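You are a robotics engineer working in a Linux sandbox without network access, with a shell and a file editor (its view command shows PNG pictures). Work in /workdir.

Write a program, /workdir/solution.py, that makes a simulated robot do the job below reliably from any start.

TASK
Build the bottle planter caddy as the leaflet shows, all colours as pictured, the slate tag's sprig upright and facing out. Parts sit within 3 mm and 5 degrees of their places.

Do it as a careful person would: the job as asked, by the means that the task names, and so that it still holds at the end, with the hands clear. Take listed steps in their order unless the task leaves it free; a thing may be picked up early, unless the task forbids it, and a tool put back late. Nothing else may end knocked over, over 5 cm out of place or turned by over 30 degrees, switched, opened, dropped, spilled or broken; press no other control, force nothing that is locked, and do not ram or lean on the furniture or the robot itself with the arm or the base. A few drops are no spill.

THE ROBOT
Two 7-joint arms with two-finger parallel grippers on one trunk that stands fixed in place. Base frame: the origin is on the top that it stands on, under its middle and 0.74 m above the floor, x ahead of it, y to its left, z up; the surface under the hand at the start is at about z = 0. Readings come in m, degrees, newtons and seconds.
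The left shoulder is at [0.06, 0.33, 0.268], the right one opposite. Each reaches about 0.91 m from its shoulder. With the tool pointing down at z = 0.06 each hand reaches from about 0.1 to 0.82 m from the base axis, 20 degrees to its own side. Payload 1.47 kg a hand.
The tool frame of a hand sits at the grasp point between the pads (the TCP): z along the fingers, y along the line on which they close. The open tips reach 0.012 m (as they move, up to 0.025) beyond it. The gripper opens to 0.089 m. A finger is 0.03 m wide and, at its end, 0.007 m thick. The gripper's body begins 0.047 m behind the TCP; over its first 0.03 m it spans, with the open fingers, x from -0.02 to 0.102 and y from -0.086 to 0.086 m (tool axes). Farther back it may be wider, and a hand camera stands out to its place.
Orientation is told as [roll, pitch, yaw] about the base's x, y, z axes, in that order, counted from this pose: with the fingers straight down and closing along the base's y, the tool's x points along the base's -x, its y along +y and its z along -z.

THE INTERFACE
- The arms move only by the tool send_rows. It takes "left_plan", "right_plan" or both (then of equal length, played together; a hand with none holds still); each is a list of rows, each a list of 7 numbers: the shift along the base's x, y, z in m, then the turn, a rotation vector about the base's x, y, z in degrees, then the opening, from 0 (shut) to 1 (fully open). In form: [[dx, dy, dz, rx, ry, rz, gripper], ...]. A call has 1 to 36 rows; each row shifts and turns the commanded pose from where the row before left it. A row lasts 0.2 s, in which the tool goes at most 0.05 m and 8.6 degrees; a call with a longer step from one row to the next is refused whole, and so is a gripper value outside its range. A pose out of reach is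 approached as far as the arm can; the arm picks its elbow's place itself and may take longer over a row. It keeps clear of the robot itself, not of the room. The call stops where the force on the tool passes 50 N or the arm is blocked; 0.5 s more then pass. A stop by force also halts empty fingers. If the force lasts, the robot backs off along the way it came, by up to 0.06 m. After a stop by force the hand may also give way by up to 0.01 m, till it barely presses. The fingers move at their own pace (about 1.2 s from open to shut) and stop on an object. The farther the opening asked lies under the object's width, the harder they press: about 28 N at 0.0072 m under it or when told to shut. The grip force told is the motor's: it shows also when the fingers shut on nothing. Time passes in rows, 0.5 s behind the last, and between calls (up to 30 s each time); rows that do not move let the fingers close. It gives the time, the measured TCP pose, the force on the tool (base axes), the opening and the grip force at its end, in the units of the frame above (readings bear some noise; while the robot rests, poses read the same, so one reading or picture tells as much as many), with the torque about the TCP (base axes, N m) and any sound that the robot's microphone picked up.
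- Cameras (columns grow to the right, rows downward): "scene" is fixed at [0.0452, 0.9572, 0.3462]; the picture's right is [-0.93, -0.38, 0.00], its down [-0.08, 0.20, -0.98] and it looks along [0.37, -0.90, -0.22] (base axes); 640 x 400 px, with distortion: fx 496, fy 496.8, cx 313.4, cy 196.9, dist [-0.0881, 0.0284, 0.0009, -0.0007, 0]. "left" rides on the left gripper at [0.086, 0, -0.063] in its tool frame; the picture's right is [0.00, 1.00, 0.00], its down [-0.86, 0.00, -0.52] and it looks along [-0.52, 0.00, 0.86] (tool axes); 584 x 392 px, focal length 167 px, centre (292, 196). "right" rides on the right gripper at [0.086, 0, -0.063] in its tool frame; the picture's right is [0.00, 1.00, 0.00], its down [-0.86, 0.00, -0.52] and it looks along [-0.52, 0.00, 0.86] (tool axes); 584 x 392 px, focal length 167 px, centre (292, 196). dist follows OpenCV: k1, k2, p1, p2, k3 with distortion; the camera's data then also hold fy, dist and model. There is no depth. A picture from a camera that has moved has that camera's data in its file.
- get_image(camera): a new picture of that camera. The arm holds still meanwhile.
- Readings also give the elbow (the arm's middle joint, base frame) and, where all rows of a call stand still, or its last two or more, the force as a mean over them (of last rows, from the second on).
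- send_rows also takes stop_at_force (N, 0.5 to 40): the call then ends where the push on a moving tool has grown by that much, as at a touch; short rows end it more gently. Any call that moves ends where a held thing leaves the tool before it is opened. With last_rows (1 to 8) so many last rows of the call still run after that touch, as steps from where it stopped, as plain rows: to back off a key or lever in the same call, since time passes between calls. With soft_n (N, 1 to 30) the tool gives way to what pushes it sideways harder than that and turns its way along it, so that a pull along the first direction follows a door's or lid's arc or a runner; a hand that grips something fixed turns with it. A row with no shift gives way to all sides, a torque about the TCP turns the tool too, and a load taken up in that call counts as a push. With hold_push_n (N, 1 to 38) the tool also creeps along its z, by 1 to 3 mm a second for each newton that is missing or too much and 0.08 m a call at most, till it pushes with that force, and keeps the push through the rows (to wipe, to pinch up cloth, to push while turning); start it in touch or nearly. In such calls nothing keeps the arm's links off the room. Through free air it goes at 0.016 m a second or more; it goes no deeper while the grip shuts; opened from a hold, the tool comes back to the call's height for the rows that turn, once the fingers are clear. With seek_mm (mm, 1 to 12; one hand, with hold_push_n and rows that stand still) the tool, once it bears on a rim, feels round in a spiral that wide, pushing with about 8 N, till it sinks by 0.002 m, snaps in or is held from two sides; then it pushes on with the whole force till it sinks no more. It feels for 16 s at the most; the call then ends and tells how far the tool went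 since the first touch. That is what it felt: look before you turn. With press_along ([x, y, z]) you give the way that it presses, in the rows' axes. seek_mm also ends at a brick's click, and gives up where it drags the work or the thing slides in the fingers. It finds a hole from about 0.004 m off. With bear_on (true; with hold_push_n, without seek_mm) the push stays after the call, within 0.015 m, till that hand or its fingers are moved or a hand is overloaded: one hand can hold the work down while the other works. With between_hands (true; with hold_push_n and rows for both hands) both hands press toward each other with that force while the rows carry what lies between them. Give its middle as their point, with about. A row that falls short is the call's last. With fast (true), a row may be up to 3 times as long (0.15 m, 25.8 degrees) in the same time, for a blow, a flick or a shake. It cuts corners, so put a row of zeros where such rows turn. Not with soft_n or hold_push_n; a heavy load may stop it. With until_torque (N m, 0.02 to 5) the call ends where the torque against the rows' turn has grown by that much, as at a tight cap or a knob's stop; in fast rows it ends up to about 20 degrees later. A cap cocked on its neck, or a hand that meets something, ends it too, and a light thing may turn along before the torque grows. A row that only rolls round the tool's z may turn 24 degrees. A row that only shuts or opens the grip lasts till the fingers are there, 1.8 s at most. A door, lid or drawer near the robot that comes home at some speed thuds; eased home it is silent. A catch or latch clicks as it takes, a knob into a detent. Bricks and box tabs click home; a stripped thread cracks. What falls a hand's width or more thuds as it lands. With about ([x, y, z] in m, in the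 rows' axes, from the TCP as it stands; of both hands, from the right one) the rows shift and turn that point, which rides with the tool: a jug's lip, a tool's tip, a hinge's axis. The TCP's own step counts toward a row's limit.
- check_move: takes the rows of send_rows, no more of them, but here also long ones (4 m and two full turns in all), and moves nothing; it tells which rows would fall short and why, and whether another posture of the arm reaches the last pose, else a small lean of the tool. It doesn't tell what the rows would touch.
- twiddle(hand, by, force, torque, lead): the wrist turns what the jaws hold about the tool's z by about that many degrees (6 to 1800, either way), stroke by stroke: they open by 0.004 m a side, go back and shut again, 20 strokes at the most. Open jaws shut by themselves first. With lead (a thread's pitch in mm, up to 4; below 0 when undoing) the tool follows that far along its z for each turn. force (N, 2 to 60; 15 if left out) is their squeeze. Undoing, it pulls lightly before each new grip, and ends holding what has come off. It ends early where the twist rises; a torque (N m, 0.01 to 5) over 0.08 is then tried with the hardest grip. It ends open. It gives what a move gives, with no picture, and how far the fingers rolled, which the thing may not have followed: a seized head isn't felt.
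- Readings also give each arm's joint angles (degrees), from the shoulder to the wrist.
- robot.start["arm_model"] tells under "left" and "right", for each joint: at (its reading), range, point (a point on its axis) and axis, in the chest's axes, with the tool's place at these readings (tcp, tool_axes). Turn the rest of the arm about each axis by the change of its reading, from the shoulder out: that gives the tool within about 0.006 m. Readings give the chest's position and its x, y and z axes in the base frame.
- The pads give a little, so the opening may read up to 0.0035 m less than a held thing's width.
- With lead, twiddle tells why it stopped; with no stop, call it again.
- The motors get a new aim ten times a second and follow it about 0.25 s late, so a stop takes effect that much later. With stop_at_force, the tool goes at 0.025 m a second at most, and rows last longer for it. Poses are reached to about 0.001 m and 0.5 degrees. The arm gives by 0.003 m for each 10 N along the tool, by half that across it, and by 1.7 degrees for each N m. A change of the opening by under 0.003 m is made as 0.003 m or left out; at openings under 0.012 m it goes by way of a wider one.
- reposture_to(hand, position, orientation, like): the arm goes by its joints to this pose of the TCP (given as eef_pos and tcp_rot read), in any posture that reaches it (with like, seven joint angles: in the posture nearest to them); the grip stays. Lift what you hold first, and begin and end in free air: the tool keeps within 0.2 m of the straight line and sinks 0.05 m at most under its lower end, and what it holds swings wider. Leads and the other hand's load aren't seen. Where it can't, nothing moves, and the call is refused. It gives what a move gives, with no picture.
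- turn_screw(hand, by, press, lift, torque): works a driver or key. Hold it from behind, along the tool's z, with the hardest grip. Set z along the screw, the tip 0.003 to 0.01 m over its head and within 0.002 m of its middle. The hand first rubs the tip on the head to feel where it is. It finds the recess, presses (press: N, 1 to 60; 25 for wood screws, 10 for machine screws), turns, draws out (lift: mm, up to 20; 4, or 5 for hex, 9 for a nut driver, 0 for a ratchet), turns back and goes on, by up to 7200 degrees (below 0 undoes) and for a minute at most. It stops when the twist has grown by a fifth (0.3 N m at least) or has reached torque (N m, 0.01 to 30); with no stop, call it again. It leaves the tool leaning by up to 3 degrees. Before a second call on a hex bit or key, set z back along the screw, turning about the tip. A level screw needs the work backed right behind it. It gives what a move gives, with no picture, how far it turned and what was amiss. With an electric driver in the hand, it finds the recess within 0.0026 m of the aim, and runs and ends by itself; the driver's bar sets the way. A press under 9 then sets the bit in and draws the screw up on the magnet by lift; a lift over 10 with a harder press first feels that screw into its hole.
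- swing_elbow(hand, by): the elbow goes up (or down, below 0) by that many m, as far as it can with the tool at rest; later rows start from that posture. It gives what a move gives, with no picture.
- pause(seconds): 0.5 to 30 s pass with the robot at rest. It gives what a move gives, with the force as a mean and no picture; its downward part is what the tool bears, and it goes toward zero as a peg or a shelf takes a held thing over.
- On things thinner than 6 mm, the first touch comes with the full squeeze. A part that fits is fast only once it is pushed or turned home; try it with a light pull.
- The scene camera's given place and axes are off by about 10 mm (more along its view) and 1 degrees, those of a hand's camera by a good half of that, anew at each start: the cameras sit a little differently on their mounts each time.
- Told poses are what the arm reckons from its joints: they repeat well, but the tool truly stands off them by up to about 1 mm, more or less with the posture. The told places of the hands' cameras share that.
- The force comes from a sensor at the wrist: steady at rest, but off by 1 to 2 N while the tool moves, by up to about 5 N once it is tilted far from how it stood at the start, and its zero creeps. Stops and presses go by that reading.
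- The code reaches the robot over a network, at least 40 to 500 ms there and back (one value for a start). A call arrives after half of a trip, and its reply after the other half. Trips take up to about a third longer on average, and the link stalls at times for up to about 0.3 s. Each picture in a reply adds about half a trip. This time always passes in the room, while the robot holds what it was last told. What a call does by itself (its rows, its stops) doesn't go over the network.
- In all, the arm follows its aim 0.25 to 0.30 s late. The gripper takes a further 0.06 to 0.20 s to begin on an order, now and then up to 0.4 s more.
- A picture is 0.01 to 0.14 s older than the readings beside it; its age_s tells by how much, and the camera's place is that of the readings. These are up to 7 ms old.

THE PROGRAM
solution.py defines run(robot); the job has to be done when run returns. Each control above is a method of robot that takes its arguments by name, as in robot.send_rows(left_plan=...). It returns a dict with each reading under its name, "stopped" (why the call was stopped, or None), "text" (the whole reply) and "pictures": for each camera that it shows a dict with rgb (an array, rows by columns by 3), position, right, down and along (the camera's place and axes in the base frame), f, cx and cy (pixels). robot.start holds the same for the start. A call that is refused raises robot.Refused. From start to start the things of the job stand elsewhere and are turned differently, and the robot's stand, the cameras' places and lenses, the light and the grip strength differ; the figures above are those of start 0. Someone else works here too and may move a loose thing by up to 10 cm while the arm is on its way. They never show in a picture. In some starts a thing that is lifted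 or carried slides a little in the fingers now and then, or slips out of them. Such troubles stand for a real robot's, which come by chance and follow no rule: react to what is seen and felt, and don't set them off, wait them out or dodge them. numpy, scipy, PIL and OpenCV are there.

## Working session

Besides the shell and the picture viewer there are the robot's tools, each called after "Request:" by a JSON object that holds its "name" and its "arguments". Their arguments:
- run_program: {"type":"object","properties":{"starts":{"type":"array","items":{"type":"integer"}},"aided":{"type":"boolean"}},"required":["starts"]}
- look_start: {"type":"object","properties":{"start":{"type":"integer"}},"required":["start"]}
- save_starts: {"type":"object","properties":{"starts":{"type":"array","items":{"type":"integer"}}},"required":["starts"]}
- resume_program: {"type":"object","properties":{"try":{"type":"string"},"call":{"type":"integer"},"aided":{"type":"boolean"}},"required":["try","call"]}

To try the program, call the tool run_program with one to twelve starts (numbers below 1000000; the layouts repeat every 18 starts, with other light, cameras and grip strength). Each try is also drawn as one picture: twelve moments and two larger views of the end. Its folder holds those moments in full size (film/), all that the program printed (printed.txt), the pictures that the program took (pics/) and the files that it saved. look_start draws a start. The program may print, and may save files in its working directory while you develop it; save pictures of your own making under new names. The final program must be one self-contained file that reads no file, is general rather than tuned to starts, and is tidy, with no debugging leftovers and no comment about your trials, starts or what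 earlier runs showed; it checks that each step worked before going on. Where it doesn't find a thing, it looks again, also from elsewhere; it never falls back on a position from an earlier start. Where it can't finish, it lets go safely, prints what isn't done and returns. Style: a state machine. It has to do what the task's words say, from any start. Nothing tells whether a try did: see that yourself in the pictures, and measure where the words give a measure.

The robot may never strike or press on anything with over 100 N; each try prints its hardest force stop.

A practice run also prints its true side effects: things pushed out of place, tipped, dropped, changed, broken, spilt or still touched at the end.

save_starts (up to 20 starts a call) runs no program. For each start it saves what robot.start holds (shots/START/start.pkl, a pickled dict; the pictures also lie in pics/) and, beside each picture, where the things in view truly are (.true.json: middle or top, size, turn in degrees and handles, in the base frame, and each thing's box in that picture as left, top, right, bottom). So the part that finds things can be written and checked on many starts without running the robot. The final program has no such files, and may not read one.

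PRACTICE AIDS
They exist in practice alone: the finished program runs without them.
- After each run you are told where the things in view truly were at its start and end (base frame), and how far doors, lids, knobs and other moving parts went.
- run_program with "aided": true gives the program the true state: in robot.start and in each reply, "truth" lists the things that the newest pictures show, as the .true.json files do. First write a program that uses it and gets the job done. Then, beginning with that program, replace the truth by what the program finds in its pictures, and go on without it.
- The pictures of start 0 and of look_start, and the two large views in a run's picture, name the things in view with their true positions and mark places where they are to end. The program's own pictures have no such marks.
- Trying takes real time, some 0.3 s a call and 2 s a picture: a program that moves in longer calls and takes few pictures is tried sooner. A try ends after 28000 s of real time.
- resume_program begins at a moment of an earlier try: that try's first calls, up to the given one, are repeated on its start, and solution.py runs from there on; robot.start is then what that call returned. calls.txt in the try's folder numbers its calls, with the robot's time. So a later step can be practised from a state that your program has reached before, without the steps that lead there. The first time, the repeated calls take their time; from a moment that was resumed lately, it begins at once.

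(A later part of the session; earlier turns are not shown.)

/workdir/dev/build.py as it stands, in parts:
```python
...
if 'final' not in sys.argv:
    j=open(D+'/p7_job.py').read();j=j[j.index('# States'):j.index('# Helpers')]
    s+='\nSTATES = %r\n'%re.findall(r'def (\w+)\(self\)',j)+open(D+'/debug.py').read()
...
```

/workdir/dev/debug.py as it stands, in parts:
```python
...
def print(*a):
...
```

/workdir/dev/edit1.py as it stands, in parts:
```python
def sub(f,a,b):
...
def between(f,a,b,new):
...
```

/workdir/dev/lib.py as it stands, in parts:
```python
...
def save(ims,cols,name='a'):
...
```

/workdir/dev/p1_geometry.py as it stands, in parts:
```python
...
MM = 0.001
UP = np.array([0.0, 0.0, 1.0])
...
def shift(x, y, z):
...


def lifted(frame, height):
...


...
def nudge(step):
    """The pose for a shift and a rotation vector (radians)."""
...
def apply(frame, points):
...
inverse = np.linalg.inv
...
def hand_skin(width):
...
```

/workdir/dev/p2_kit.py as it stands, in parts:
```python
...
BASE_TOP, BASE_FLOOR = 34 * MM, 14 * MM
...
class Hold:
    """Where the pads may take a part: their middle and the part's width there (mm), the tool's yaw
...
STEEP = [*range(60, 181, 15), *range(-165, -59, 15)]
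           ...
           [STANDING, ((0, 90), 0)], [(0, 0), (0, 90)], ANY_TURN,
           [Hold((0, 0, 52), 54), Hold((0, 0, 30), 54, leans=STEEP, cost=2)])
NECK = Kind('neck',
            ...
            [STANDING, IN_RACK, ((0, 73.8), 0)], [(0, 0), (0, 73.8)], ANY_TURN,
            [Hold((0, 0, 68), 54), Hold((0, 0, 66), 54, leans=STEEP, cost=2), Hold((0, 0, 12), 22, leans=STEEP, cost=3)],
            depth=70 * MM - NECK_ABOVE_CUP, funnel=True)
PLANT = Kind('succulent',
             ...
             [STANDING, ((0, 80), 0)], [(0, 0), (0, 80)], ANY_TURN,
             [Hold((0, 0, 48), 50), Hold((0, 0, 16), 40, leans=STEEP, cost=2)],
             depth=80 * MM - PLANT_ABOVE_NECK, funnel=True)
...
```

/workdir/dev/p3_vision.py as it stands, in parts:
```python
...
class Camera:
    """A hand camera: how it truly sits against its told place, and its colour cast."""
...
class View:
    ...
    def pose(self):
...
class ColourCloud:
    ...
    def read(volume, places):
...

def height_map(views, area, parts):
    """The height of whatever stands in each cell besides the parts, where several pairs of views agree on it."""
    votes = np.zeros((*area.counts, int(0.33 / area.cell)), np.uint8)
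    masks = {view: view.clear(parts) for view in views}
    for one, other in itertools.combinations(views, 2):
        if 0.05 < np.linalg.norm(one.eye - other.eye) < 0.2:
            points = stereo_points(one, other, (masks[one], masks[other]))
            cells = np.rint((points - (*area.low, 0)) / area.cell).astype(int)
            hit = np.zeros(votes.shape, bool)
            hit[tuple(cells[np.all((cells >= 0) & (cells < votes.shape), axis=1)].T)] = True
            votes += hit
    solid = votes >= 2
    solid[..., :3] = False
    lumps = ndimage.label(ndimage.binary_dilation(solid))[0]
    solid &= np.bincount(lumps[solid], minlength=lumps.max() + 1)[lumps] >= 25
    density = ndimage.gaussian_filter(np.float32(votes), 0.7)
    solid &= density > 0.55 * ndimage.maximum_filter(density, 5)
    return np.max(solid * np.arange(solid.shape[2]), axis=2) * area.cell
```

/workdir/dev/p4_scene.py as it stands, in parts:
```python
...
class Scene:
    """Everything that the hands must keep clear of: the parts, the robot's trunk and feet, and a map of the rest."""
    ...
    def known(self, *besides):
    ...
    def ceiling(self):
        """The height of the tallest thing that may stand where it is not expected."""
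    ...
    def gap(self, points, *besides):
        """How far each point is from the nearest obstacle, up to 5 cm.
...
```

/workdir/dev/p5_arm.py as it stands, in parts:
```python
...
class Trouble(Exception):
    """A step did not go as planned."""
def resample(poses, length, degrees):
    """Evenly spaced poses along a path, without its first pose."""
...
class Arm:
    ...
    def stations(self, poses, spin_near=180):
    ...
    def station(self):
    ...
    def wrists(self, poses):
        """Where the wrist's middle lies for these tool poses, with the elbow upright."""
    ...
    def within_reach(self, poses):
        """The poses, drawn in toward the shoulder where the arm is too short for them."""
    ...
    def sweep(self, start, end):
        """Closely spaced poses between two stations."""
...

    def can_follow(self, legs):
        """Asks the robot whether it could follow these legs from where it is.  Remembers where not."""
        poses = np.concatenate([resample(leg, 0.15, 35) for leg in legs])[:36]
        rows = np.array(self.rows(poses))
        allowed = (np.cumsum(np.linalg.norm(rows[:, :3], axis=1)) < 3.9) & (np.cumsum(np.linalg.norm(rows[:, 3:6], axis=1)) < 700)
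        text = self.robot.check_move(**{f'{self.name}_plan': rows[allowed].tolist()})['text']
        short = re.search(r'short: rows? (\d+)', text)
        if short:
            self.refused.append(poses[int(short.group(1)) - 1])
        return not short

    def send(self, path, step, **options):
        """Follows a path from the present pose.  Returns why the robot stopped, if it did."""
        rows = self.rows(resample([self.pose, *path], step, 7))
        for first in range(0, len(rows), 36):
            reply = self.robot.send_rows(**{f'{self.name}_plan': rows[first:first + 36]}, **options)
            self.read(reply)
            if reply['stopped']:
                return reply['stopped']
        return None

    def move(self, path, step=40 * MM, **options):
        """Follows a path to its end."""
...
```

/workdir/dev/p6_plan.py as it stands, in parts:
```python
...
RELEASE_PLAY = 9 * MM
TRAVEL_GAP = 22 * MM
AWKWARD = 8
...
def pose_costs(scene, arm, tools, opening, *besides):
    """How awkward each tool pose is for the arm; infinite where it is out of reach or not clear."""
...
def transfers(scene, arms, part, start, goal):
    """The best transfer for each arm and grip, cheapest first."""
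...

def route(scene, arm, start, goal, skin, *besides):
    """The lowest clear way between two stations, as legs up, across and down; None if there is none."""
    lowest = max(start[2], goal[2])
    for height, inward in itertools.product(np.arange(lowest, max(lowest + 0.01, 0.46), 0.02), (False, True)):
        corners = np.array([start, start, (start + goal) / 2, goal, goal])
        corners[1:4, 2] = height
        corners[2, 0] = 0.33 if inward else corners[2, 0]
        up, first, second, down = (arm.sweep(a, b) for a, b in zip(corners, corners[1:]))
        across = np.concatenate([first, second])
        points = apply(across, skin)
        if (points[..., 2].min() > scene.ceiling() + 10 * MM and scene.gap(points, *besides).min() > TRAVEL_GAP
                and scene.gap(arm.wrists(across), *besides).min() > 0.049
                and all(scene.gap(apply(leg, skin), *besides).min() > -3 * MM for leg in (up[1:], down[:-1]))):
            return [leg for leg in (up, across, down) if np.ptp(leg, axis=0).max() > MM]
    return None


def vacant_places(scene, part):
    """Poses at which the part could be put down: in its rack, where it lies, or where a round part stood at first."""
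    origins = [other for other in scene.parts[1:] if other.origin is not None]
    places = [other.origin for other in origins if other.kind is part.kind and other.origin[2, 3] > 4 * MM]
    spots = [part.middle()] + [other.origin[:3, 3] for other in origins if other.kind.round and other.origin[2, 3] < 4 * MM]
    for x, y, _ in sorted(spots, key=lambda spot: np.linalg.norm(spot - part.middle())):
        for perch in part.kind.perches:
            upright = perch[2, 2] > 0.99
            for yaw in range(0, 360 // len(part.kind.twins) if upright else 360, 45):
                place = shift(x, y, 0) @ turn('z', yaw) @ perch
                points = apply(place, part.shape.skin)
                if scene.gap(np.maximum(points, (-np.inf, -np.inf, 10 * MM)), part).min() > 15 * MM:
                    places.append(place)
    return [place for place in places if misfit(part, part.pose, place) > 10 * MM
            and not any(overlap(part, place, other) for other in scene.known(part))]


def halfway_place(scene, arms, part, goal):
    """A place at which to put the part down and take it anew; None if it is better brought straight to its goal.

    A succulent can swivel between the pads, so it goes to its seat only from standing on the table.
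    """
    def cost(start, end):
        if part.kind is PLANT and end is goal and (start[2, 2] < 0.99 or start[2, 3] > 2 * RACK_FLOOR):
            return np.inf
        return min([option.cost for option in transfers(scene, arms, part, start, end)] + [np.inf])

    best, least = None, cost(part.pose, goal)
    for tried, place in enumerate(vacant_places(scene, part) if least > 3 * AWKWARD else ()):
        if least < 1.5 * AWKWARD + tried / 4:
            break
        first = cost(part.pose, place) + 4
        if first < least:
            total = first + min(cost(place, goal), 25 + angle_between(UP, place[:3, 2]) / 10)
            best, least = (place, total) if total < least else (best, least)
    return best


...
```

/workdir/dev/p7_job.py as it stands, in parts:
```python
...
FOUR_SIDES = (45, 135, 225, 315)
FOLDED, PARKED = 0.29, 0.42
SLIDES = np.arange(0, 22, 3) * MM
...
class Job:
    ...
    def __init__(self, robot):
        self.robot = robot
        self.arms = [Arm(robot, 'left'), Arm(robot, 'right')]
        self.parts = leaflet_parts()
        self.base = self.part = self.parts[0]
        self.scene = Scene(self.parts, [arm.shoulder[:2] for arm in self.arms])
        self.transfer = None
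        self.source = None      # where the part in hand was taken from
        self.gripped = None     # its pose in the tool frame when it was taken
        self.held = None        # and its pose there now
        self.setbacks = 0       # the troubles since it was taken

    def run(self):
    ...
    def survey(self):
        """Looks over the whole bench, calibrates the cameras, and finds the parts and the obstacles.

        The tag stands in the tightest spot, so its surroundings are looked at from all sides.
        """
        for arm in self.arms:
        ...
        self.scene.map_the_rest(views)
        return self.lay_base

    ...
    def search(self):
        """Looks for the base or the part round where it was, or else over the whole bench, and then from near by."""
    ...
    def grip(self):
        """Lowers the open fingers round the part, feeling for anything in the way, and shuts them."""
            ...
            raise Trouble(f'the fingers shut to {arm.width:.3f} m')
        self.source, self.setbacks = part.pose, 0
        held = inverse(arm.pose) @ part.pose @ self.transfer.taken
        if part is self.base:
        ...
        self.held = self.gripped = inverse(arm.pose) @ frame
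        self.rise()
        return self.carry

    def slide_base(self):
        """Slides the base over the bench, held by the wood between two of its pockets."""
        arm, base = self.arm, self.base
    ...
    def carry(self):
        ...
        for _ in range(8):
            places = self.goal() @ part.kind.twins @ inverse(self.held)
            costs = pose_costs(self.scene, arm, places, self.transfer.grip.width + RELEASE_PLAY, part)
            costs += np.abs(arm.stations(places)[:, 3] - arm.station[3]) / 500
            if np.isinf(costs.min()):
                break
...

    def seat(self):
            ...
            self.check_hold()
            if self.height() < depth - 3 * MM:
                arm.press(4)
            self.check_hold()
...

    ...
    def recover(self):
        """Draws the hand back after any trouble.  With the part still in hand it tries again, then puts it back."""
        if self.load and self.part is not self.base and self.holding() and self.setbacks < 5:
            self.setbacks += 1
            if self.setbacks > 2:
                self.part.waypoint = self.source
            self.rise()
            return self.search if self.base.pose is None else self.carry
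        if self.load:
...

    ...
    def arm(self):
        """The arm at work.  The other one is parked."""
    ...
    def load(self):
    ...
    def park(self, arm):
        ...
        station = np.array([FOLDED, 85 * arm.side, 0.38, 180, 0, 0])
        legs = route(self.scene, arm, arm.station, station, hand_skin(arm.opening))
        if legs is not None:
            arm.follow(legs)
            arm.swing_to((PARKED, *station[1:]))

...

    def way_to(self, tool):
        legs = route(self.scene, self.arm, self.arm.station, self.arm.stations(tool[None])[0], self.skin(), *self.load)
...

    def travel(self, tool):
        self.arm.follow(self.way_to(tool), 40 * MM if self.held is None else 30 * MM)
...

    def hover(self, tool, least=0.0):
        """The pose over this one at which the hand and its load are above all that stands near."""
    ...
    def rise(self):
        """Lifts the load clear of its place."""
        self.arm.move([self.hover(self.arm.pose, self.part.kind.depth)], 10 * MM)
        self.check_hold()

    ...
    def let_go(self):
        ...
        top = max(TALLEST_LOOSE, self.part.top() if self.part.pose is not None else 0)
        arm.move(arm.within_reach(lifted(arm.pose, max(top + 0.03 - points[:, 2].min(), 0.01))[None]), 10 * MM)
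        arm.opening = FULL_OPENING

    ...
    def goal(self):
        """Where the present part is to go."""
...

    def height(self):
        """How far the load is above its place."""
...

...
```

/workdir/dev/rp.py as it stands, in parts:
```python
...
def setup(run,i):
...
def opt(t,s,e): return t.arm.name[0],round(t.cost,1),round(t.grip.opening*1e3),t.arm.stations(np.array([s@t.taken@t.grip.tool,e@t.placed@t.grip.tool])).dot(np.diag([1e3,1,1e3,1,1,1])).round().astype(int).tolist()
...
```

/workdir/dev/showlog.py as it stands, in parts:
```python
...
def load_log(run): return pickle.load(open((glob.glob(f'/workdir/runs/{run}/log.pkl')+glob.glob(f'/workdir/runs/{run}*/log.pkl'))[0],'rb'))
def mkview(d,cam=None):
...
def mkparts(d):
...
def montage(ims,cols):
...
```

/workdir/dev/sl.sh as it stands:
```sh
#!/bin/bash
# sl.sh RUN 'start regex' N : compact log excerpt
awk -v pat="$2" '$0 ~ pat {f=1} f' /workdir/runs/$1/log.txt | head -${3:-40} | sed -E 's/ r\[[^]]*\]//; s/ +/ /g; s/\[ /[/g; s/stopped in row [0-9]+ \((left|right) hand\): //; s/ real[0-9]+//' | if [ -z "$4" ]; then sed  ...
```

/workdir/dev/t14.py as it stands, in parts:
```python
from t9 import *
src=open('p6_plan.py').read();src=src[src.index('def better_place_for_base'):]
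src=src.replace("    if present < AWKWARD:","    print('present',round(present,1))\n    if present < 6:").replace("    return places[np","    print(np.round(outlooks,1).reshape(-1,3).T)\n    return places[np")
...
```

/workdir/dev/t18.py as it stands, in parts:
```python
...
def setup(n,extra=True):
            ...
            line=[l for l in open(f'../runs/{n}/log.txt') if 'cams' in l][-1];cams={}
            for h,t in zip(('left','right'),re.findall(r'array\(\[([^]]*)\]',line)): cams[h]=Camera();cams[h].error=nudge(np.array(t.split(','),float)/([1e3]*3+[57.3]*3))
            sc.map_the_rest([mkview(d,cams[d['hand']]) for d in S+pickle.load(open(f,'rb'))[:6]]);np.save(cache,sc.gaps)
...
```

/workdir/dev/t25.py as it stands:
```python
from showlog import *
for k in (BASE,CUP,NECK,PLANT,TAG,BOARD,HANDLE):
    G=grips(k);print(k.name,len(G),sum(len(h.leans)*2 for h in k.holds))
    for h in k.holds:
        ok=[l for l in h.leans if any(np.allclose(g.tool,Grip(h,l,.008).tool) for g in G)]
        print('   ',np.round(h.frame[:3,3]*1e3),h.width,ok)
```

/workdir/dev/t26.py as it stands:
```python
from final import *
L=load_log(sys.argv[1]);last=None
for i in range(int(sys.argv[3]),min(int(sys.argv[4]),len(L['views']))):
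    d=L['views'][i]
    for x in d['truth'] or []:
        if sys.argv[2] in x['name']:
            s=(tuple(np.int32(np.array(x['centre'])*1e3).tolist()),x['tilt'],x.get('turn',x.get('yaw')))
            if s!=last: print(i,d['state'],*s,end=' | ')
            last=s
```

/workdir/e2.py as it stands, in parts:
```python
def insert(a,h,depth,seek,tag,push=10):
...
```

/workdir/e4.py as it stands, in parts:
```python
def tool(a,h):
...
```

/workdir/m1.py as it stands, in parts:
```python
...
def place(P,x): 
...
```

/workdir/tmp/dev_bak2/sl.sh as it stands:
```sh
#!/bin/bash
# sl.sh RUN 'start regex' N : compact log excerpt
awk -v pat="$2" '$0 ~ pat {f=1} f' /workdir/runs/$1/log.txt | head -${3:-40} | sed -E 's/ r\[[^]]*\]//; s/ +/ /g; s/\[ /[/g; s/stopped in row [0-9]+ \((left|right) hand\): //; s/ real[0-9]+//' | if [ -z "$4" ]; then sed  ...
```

```bash
cd /workdir/dev; W=230 ./sl.sh 022_start31 'plan. left end board' 30 j | grep -vE 'view|choose' | head -26
```

```text
 [plan] left end board t1781
 #935 t1785 r n7 d[-0. 0. 244.6] g89 -> p[252.5 207.7 268.1] w88.9 F[0.1 -0.4 0.5] j[63 17 10 88 -8 73 -101] 
 !! ['right hand out of reach, approached as far as the arm can: row 4 (row 4: the arm would meet the other arm; short by 0.007 m and 0.0 degrees)']
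left end board: the right hand did not arrive (out of reach)
 [recover] left end board t1785
 #936 t1786 r n2 d[0. 0. 10.] g89 -> p[252.2 207.7 269.3] w88.9 F[0. 0. 0.6] j[63 17 10 87 -8 73 -101] 
 !! ['right hand out of reach, approached as far as the arm can: row 1 (row 1: the arm would meet the other arm; short by 0.004 m and 0.0 degrees)']
left end board: the right hand did not arrive (out of reach)
 [recover] left end board t1786
 #937 t1787 r n2 d[0. 0. 10.] g89 -> p[252.2 207.7 269.4] w88.9 F[0.1 -0.1 0.5] j[63 17 10 87 -8 73 -101] 
 !! ['right hand out of reach, approached as far as the arm can: row 1 (row 1: the arm would meet the other arm; short by 0.005 m and 0.0 degrees)']
left end board: the right hand did not arrive (out of reach)
 [recover] left end board t1787
 #938 t1788 r n2 d[0. 0. 10.] g89 -> p[252.2 207.7 269.4] w88.9 F[0.1 -0.1 0.5] j[63 17 10 87 -8 73 -101] 
 !! ['right hand out of reach, approached as far as the arm can: row 1 (row 1: the arm would meet the other arm; short by 0.005 m and 0.0 degrees)']
left end board: the right hand did not arrive (out of reach)
 [recover] left end board t1788
 #939 t1789 r n2 d[0. 0. 10.] g89 -> p[252.3 207.7 269.4] w88.9 F[0.1 -0.1 0.6] j[63 17 10 87 -8 73 -101] 
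 !! ['right hand out of reach, approached as far as the arm can: row 1 (row 1: the arm would meet the other arm; short by 0.005 m and 0.0 degrees)']
left end board: the right hand did not arrive (out of reach)
 [recover] left end board t1789
 #940 t1790 r n2 d[0. 0. 10.] g89 -> p[252.2 207.7 269.4] w88.9 F[0.1 -0.1 0.6] j[63 17 10 87 -8 73 -101] 
 !! ['right hand out of reach, approached as far as the arm can: row 1 (row 1: the arm would meet the other arm; short by 0.005 m and 0.0 degrees)']
left end board: the right hand did not arrive (out of reach)
 [recover] left end board t1790
 #941 t1791 r n2 d[0. 0. 10.] g89 -> p[252.2 207.7 269.3] w88.9 F[0. 0. 0.5] j[63 17 10 87 -8 73 -101] 
```

```bash
cd /workdir/dev; grep -vE '^    ' ../runs/022_start24/log.txt | awk '/plan. left end board t1453/{f=1} f' | head -120 | grep -vE 'choose|recover|base |held|release' | cut -c1-170 | sed 's/ real[0-9]*//' | uniq -c -w 10| head -50; python3 t26.py 022_start24 'board rack' 0 400; grep -B3 -m1 'left end board: no clear' ../runs/022_start24/log.txt | head -1
```

```text
      1  [plan] left end board t1453
      1   option left 3.8 open 0.028 [[419.0, -19.0, 183.0, 287.0, 26.0, 16.0], [263.0, 79.0, 187.0, 14.0, -7.0, 29.0]]
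      1  [approach] left end board t1453
      1   seen left end board 0.48 0.54 [ 1.9  1.  -1. ]
      1  [grip] left end board t1490
      1  [carry] left end board t1501
      1 left end board: no clear way
      1  [carry] left end board t1503
      1 left end board: no clear way
      1  [carry] left end board t1505
      1 left end board: no clear way
      1  [carry] left end board t1507
      1  [seat] left end board t1512
      5   seated? 18.5 -18.3
      1  [inspect] left end board t1602
      1   relocate left end board 0.54 [(0.06, [458, 166, 6], 90, False), (0.39, [444, 145, 103], 40, True)]
      1  [plan] left end board t1625
      1   option left 3.4 open 0.028 [[449.0, -29.0, 163.0, 303.0, -2.0, 3.0], [265.0, 79.0, 185.0, 194.0, -10.0, 39.0]]
      1  [approach] left end board t1625
      1   seen left end board 0.57 0.54 [-0.6 -0.4  0.3]
      1  [grip] left end board t1662
      1  [carry] left end board t1672
      1  [seat] left end board t1688
     13   seated? 45.4 45.4
      1 left end board: it does not go in
      1  [carry] left end board t1798
      1  [seat] left end board t1802
      4   seated? 24.0 23.6
13 survey (365, 200, 15) 0 -90.0 | 215 carry (58, 494, 34) 25 -82.0 | 216 seat (58, 495, 34) 24 -82.0 | 217 seat (58, 495, 34) 25 -82.0 | 219 seat (58, 494, 34) 25 -82.0 | 221 seat (58, 495, 34) 25 -82.0 | 222 seat (58, 494, 34) 25 -82.0 | 237 seat (58, 494, 34) 26 -82.0 | 238 seat (58, 494, 34) 25 -82.0 | 239 seat (58, 494, 34) 26 -82.0 | 240 seat (58, 494, 34) 25 -82.0 | 241 seat (58, 494, 34) 26 -82.0 | 242 carry (58, 494, 34) 25 -82.0 | 252 seat (58, 494, 34) 26 -82.0 | 267 inspect (59, 493, 34) 29 -82.0 | 268 inspect (59, 494, 34) 28 -82.0 | 270 inspect (61, 491, 33) 32 -80.0 | 274 search (61, 491, 33) 33 -80.0 | 277 search (61, 491,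 33) 34 -80.0 | 294 inspect (62, 491, 33) 34 -80.0 |     #745 view 181
```

```bash
cd /workdir/dev; cat > t30.py <<'EOF'
from rp import *
L,arms,P,sc,p=setup('022_start24',181);arm=arms[0];goal=P[0].pose@p.seat
t=transfers(sc,arms,p,p.pose,goal)[0];print(opt(t,p.pose,goal))
pick=p.pose@t.taken@t.grip.tool;place=goal@t.placed@t.grip.tool;held=inverse(t.grip.tool)
skin=np.vstack([hand_skin(t.grip.opening),apply(held,p.shape.skin)])
s,g=arm.stations(np.array([lifted(pick,.09),lifted(place,.09)]));print(s,g,sc.ceiling())
for h in (.28,.34,.4,.45):
  for inward in (0,1):
    c=np.array([s,s,(s+g)/2,g,g]);c[1:4,2]=h
    if inward: c[2,0]=.33
    up,a,b,down=(arm.sweep(a,b) for a,b in zip(c,c[1:]));ac=np.concatenate([a,b]);pts=apply(ac,skin);G=sc.gap(pts,p);i=np.unravel_index(G.argmin(),G.shape)
    print(h,inward,round(G.min()*1e3),pts[i]*1e3,'wrist',round(sc.gap(arm.wrists(ac),p).min()*1e3),[round(sc.gap(apply(l,skin),p).min()*1e3) for l in (up,down)])
EOF
python3 t30.py
```

```text
('l', np.float64(3.0), 19, [[398, -19, 187, 110, 10, 3], [258, 79, 188, 194, -2, 10]])
[  0.4 -19.4   0.3 110.    9.8   3.1] [  0.3  79.    0.3 194.5  -2.4   9.6] 0.085
0.28 0 -19 [427.8 271.5 232.3] wrist 50 [17, 14]
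0.28 1 -18 [428.1 271.4 232.3] wrist 50 [17, 14]
0.34 0 -18 [428.7 271.2 234.5] wrist 50 [17, 14]
0.34 1 -18 [429.  271.1 234.5] wrist 50 [17, 14]
0.4 0 -18 [429.5 270.9 236.7] wrist 50 [17, 14]
0.4 1 -18 [429.8 270.9 236.7] wrist 50 [17, 14]
0.45 0 11 [428.  286.4 275.1] wrist 50 [17, 13]
0.45 1 11 [428.4 286.3 275.1] wrist 50 [17, 13]
```

```bash
cd /workdir/dev; cat > maps.py <<'EOF'
from final import *
ims=[]
for f in sorted(sum([glob.glob(f'/workdir/runs/{p}*/log.pkl') for p in sys.argv[1:]],[])):
    L=pickle.load(open(f,'rb'))
    if 'gaps' not in L: continue
    G=np.float32(L['gaps']);H=np.max((G<=0)*np.arange(G.shape[2]),2)*6
    im=cv2.applyColorMap(np.uint8(np.clip(H/330*255,0,255)),cv2.COLORMAP_TURBO)[...,::-1].copy();im[H==0]=235
    d0=[d for d in L['views'] if d['state']=='lay_base'][0]
    for p in mkparts(d0):
        if p.pose is not None: cv2.polylines(im,[cv2.convexHull(np.int32((apply(p.pose,p.shape.corners)[:,:2]-(-.15,-.75))/.006)[:,::-1].copy())],True,(0,0,0))
    im=im[::-1,::-1].copy();cv2.putText(im,f.split('/')[-2],(2,155),0,.35,(0,0,0));ims.append(im)
montage(ims,5)
EOF
python3 maps.py 018 019 021 022
```

```text
(no output)
```

View /workdir/tmp/a.png

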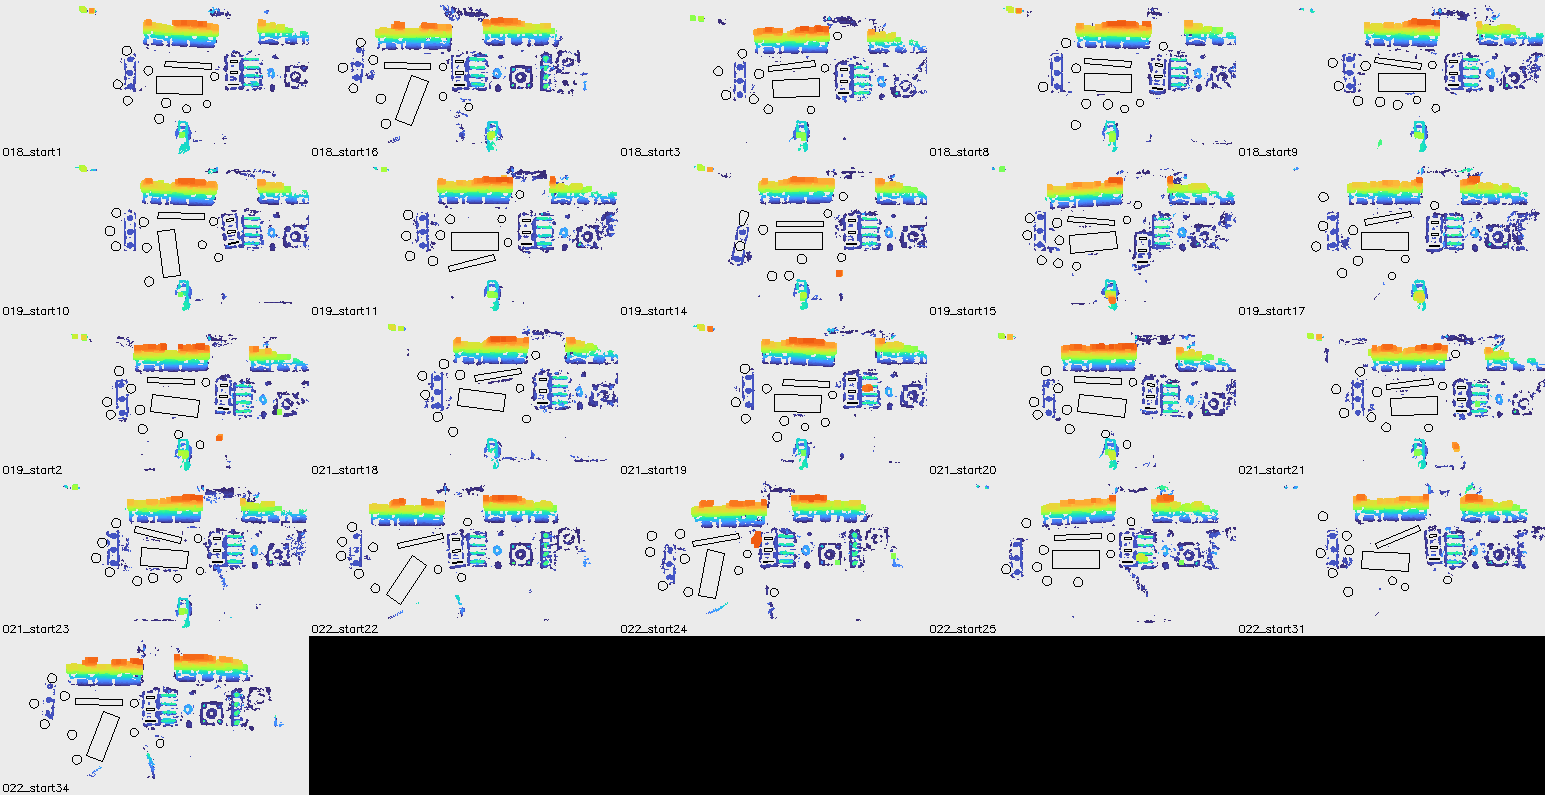

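```bash
cd /workdir/dev; cat > t31.py <<'EOF'
from final import *
import re
src=open('p3_vision.py').read();src=src[src.index('def height_map'):].replace('def height_map','def votes_of');exec(src[:src.index('    solid = votes >= 2')]+'    return votes\n')
for run in sys.argv[1:]:
    L=load_log(run);S=[d for d in L['views'] if d['state']=='survey'];d0=[d for d in L['views'] if d['state']=='lay_base'][0]
    line=[l for l in open(f'../runs/{run}/log.txt') if 'cams' in l][0];cams={}
    for h,t in zip(('left','right'),re.findall(r'array\(\[([^]]*)\]',line)): cams[h]=Camera();cams[h].error=nudge(np.array(t.split(','),float)/([1e3]*3+[57.3]*3))
    cams[d0['hand']].error=d0['error']
    sc=Scene(mkparts(d0),[]);votes=votes_of([mkview(d,cams[d['hand']]) for d in S],sc.area,sc.known());np.save(f'../tmp/votes_{run}.npy',votes)
    solid=votes>=2;solid[...,:3]=False;lumps=ndimage.label(ndimage.binary_dilation(solid))[0];n=np.bincount(lumps[solid])
    out=[]
    for k in np.nonzero(n>=25)[0]:
        c=np.argwhere((lumps==k)&solid)
        if c[:,2].min()*6>40: out.append('%d@(%d,%d) z%d-%d v%d'%(n[k],*(c[:,:2].mean(0)*6+(-150,-750)),c[:,2].min()*6,c[:,2].max()*6,votes[tuple(c.T)].max()))
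    print(run,' | '.join(out))
EOF
(python3 t31.py 022_start24 021_start19 021_start21 022_start34 & python3 t31.py 019_start14 019_start2 022_start25 022_start22; wait)
```

```text
019_start14 196@(97,-323) z102-258 v7 | 38@(43,303) z144-204 v2 | 28@(112,-233) z228-264 v3
019_start2 25@(12,336) z96-120 v2 | 38@(79,-243) z234-264 v3 | 27@(236,-573) z84-132 v3 | 36@(680,-409) z84-138 v3
022_start25 41@(35,318) z144-186 v4 | 37@(62,-272) z228-234 v3 | 26@(285,-424) z102-156 v3 | 26@(315,-183) z174-198 v3 | 63@(668,-325) z246-264 v2
022_start22 25@(72,-288) z60-126 v2 | 36@(73,328) z174-210 v3
022_start24 52@(72,-287) z60-132 v3 | 25@(289,-121) z90-156 v3 | 35@(422,269) z258-270 v3 | 37@(639,571) z240-258 v2
021_start19 57@(64,316) z144-228 v3 | 71@(101,343) z48-144 v4 | 29@(91,364) z84-162 v3 | 27@(726,-178) z84-102 v3
021_start21 77@(42,311) z114-204 v3 | 55@(53,-248) z222-264 v3 | 225@(80,-316) z156-258 v9
022_start34 33@(658,-267) z228-240 v5
```

```bash
cd /workdir/dev; f(){ grep -vE '^    ' ../runs/$1/log.txt | awk -v p="$2" '$0~p{f=1} f' | head -$3 | grep -vE 'choose|recover|base |held [a-z]* [a-z]* *[a-z]* \[|release|\[seat|\[plan|\[search|\[inspect|\[approach|\[grip' | cut -c1-150 | sed 's/ real[0-9]*//; s/\.0\b//g; s/the left hand did not arrive//'; }; f 022_start31 'DROP blue cup' 62; python3 t26.py 022_start31 'blue bottle cup' 70 125;echo;  f 022_start31 'amber neck: it is not' 62;  python3 t26.py 022_start31 'amber bottle neck' 125 200
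```

```text
 DROP blue cup [0.268, 0.38, 0.182]
blue cup:  (the held thing left the tool)
  relocate blue cup 0.32 [(0.53, [311, 424, 25], 90, False), (0.44, [311, 423, 24], 90, True)]
  relocate blue cup 0.32 [(0.52, [311, 422, 25], 89, False), (0.42, [311, 422, 25], 89, True)]
  option left 7 open 0.07 [[265, 21, 37, 127, -1, -1], [569, 26, 39, 289, 0, 0]]
  seen blue cup 0.62 0.32 [-0.1  1.1 -0.6]
blue cup:  (stopped in row 9 (left hand): the held thing left the tool; the commanded pose is now the measured one)
  relocate blue cup 0.32 [(0.48, [311, 388, 25], 90, False), (0.39, [311, 388, 24], 90, True)]
  relocate blue cup 0.32 [(0.49, [311, 387, 25], 89, False), (0.4, [311, 387, 25], 89, True)]
  option left 19.8 open 0.061 [[252, 15, 35, 135, -29, -14], [569, 25, 37, 292, 31, 2]]
  seen blue cup 0.67 0.32 [ 0.1  0.5 -0.3]
 [carry] blue cup t699
  seated? 2.6 -1.5
  relocate blue cup 0.32 [(0.53, [565, 583, 26], 89, False), (0.43, [565, 583, 26], 89, True)]
  option left 4.7 open 0.07 [[558, 29, 34, 106, -47, -13], [310, -40, 75, 97, 40, 5]]
  seen blue cup 0.59 0.32 [-0.9 -0.1 -0.7]
blue cup:  (stopped in row 9 (left hand): the held thing left the tool; the commanded pose is now the measured one)
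  relocate blue cup 0.32 [(0.33, [554, 597, 34], 0, False), (0.19, [561, 603, 27], 11, True)]
  relocate blue cup 0.32 [(0.36, [554, 597, 34], 0, False), (0.29, [554, 597, 34], 0, True)]
  option left 0.2 open 0.07 [[562, 28, 64, 42, 0, -0], [309, -39, 78, 106, 0, -0]]
  seen blue cup 0.42 0.32 [ 0.   0.  -0.2]
 [carry] blue cup t885
70 verify (115, 431, 35) 0 -4.0 | 73 search (311, 423, 27) 90 -122.0 | 87 search (312, 388, 27) 90 -122.0 | 100 grip (312, 388, 27) 90 -124.0 | 101 carry (569, 582, 127) 91 44.0 | 102 seat (567, 582, 54) 90 45.0 | 103 seat (567, 583, 27) 89 45.0 | 104 inspect (566, 582, 27) 90 45.0 | 112 search (555, 597, 35) 0 40.0 | 
amber neck: it is not where it was
  relocate amber neck 0.49 [(0.32, [391, 446, 21], 74, False), (0.26, [391, 446, 21], 74, True)]
  relocate amber neck 0.49 [(0.4, [390, 446, 21], 74, False), (0.33, [390, 446, 21], 74, True)]
  option left 16.7 open 0.07 [[383, 19, 39, 196, 13, 27], [275, -29, 107, 276, 50, 5]]
  seen amber neck 0.5 0.49 [-0.7 -0.3 -0.1]
amber neck: the fingers met something on their way down
  option left 17.4 open 0.07 [[384, 20, 38, 18, 10, 37], [273, -28, 108, 86, 40, -3]]
  seen amber neck 0.47 0.49 [ 1.   0.5 -0.7]
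amber neck: the fingers met something on their way down
  option left 19.3 open 0.07 [[383, 20, 38, 16, 13, 27], [273, -29, 107, 86, 50, -4]]
  seen amber neck 0.51 0.49 [-0.1  0.8  0.1]
amber neck: the fingers met something on their way down
  option left 20 open 0.07 [[385, 20, 37, 198, 10, 37], [275, -28, 108, 276, 40, 4]]
  seen amber neck 0.51 0.49 [-0.9 -1.8  0.6]
amber neck: the fingers met something on their way down
  option left 23.9 open 0.07 [[382, 20, 39, 191, 5, 26], [275, -29, 107, 276, 50, 5]]
  seen amber neck 0.49 0.49 [ 0.2  0.4 -0. ]
amber neck: the fingers met something on their way down
  option left 4 open 0.038 [[323, 19, 28, 187, 0, -1], [364, 43, 29, 182, 0, -1]]
  seen amber neck 0.55 0.49 [ 0.7 -0.2 -0.6]
 [carry] amber neck t1236
  seated? 0.7 -0.5
  relocate amber neck 0.49 [(0.45, [347, 596, 21], 75, False), (0.35, [347, 596, 21], 75, True)]
  option left 6.5 open 0.07 [[427, 43, 38, 182, -2, 45], [274, -28, 110, 265, 30, -3]]
125 grip (391, 445, 21) 75 169.0 | 175 carry (348, 597, 122) 75 -173.0 | 176 seat (348, 597, 80) 74 -172.0 | 177 seat (348, 597, 21) 74 -173.0 | 178 inspect (348, 597, 21) 75 -172.0 | 186 search (342, 583, 22) 74 -129.0 | 199 grip (342, 583, 22) 74 -135.0 | 
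```

```bash
cd /workdir/dev; cat > /tmp/ed.py <<'EOF'
import sys; sys.path.insert(0,'/workdir/dev')
from edit1 import *
f='p3_vision.py'
sub(f,"""    solid &= np.bincount(lumps[solid], minlength=lumps.max() + 1)[lumps] >= 25
""","""    least_cells = np.maximum(25, 3 * np.nonzero(solid)[2])  # a small lump high in the air is a false match
    solid &= np.bincount(lumps[solid], 1 / least_cells, lumps.max() + 1)[lumps] >= 1
""")
f='p2_kit.py'
sub(f,"[Hold((0, 0, 52), 54), Hold((0, 0, 30), 54, leans=STEEP, cost=2)])","[Hold((0, 0, 52), 54), Hold((0, 0, 30), 54, leans=STEEP, cost=2), Hold((0, 0, 35), 70, roll=90, leans=[0], cost=4)])")
sub(f,"""            [Hold((0, 0, 68), 54), Hold((0, 0, 66), 54, leans=STEEP, cost=2), Hold((0, 0, 12), 22, leans=STEEP, cost=3)],
""","""            [Hold((0, 0, 68), 54), Hold((0, 0, 66), 54, leans=STEEP, cost=2), Hold((0, 0, 12), 22, leans=STEEP, cost=3),
             Hold((0, 0, 40), 80, roll=90, leans=[0], cost=5)],
""")
sub(f,"[Hold((0, 0, 48), 50), Hold((0, 0, 16), 40, leans=STEEP, cost=2)],","[Hold((0, 0, 48), 50), Hold((0, 0, 16), 40, leans=STEEP, cost=2), Hold((0, 0, 31), 62, roll=90, leans=[0], cost=5)],")
f='p6_plan.py'
between(f,"def route(","def vacant_places",'''def routes(scene, arm, start, goal, skin, *besides):
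    """Clear ways between two stations, as legs up, across and down: first such as keep their height, then lower ones."""
    level = max(start[2], goal[2])
    for heights in (np.arange(level, max(level + 0.01, 0.51), 0.02), np.arange(0.13, level - 0.02, 0.02)):
        for height in heights:
            found = False
            for radius in ((start[0] + goal[0]) / 2, 0.33, 0.45):
                corners = np.array([start, start, (start + goal) / 2, goal, goal])
                corners[1:4, 2], corners[2, 0] = height, radius
                up, first, second, down = (arm.sweep(a, b) for a, b in zip(corners, corners[1:]))
                across = np.concatenate([first, second])
                points = apply(across, skin)
                if (points[..., 2].min() > scene.ceiling() + 10 * MM and scene.gap(points, *besides).min() > TRAVEL_GAP
                        and scene.gap(arm.wrists(across), *besides).min() > 0.049
                        and all(scene.gap(apply(leg, skin), *besides).min() > -3 * MM for leg in (up[1:], down[:-1]))):
                    found = True
                    yield [leg for leg in (up, across, down) if np.ptp(leg, axis=0).max() > MM]
            if found:
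                break


''')
sub(f,"if least > 3 * AWKWARD else ()","if least > AWKWARD * (1 if part.tries else 3) else ()")
f='p5_arm.py'
between(f,"    def can_follow(self, legs):","    def send(",'''    def shortfall(self, legs):
        """Asks the robot whether it could follow these legs from where it is.  Returns the pose at which not, if any."""
        poses = np.concatenate([resample(leg, 0.15, 35) for leg in legs])[:36]
        rows = np.array(self.rows(poses))
        allowed = (np.cumsum(np.linalg.norm(rows[:, :3], axis=1)) < 3.9) & (np.cumsum(np.linalg.norm(rows[:, 3:6], axis=1)) < 700)
        text = self.robot.check_move(**{f'{self.name}_plan': rows[allowed].tolist()})['text']
        short = re.search(r'short: rows? (\\d+)', text)
        return short and poses[int(short.group(1)) - 1]

    def can_follow(self, legs):
        """Whether the robot could follow these legs.  Remembers where not."""
        short = self.shortfall(legs)
        self.refused += [] if short is None else [short]
        return short is None

''')
f='p7_job.py'
sub(f,"""        legs = route(self.scene, arm, arm.station, station, hand_skin(arm.opening))
        if legs is not None:
""","""        legs = self.route(arm, station, hand_skin(arm.opening))
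        if legs is not None:
""")
between(f,"    def way_to(self, tool):","    def travel(",'''    def route(self, arm, station, skin):
        """The first clear way to a station that the robot says it can follow, or else the first clear one."""
        first = None
        for legs in routes(self.scene, arm, arm.station, station, skin, *self.load):
            if not legs or arm.shortfall(legs) is None:
                return legs
            first = first or legs
        return first

    def way_to(self, tool):
        legs = self.route(self.arm, self.arm.stations(tool[None])[0], self.skin())
        if legs is None:
            self.arm.refused.append(tool)
            raise Trouble('no clear way')
        return legs

''')
sub(f,"        arm.move(arm.within_reach(lifted(arm.pose, max(top + 0.03 - points[:, 2].min(), 0.01))[None]), 10 * MM)","        arm.send(arm.within_reach(lifted(arm.pose, max(top + 0.03 - points[:, 2].min(), 0.01))[None]), 10 * MM)")
sub(f,'''        """Lifts the load clear of its place."""
        self.arm.move([self.hover(self.arm.pose, self.part.kind.depth)], 10 * MM)
''','''        """Lifts the load clear of its place.  One that leans in a slot is first drawn out along its own axis."""
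        axis = (self.arm.pose @ self.held)[:3, 2]
        drawn = shift(*BASE_TOP * (axis - axis[2] * UP) * (axis[2] > 0.8)) @ self.arm.pose
        over = self.hover(drawn, self.part.kind.depth)
        self.arm.move([lifted(drawn, BASE_TOP * max(axis[2], 0.8)), over], 10 * MM)
''')
sub(f,"            if self.height() < depth - 3 * MM:\n","            if self.height() < depth - 3 * MM and part.waypoint is None:\n")
sub(f,"        self.source = None      # where the part in hand was taken from\n        self.gripped = None     # its pose in the tool frame when it was taken\n","        self.gripped = None     # the pose of the part in the tool frame when it was taken\n")
sub(f,"        self.source, self.setbacks = part.pose, 0\n","        self.setbacks = 0\n")
sub(f,"With the part still in hand it tries again, then puts it back.","With the part still in hand it tries again, then puts it aside.")
sub(f,"""            if self.setbacks > 2:
                self.part.waypoint = self.source
            self.rise()
""","""            self.rise()
            if self.setbacks > 2:
                self.part.waypoint = min(vacant_places(self.scene, self.part), default=None,
                                         key=lambda place: self.placing_costs(place).min() + 4 * (1 - place[2, 2]))
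""")
sub(f,"""            places = self.goal() @ part.kind.twins @ inverse(self.held)
            costs = pose_costs(self.scene, arm, places, self.transfer.grip.width + RELEASE_PLAY, part)
            costs += np.abs(arm.stations(places)[:, 3] - arm.station[3]) / 500
""","""            costs = self.placing_costs(self.goal())
""")
sub(f,"""    def height(self):""",'''    def placing_costs(self, goal):
        """How awkward it is to set the load down at a goal, for each of its twins."""
        tools = goal @ self.part.kind.twins @ inverse(self.held)
        return (pose_costs(self.scene, self.arm, tools, self.transfer.grip.width + RELEASE_PLAY, self.part)
                + np.abs(self.arm.stations(tools)[:, 3] - self.arm.station[3]) / 500)

    def height(self):''')
sub(f,"FOLDED, PARKED = 0.29, 0.42","FOLDED, PARKED = 0.29, 0.47")
EOF
python3 /tmp/ed.py; python3 build.py; grep -A12 'inspect. amber cup' ../runs/022_start25/log.txt | grep view | head -2; python3 t25.py | head -14
```

```text
1889 lines
    #210 view 59
    #212 view 60
base 8 8
    [-35.   8.  29.] 0.023 [0]
    [-35.   8.  29.] 0.023 [0]
    [35.  8. 29.] 0.023 [0]
    [35.  8. 29.] 0.023 [0]
cup 58 58
    [ 0.  0. 52.] 0.054 [-50, -40, -30, -20, -10, 0, 10, 20, 30, 40, 50]
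    [ 0.  0. 30.] 0.054 [60, 75, 90, 105, 120, 135, 150, 165, 180, -165, -150, -135, -120, -105, -90, -75, -60]
    [ 0.  0. 35.] 0.07 [0]
neck 82 92
    [ 0.  0. 68.] 0.054 [-50, -40, -30, -20, -10, 0, 10, 20, 30, 40, 50]
    [ 0.  0. 66.] 0.054 [60, 75, 90, 105, 120, 135, -135, -120, -105, -90, -75, -60]
    [ 0.  0. 12.] 0.022 [60, 75, 90, 105, 120, 135, 150, 165, 180, -165, -150, -135, -120, -105, -90, -75, -60]
    [ 0.  0. 40.] 0.08 [0]
```

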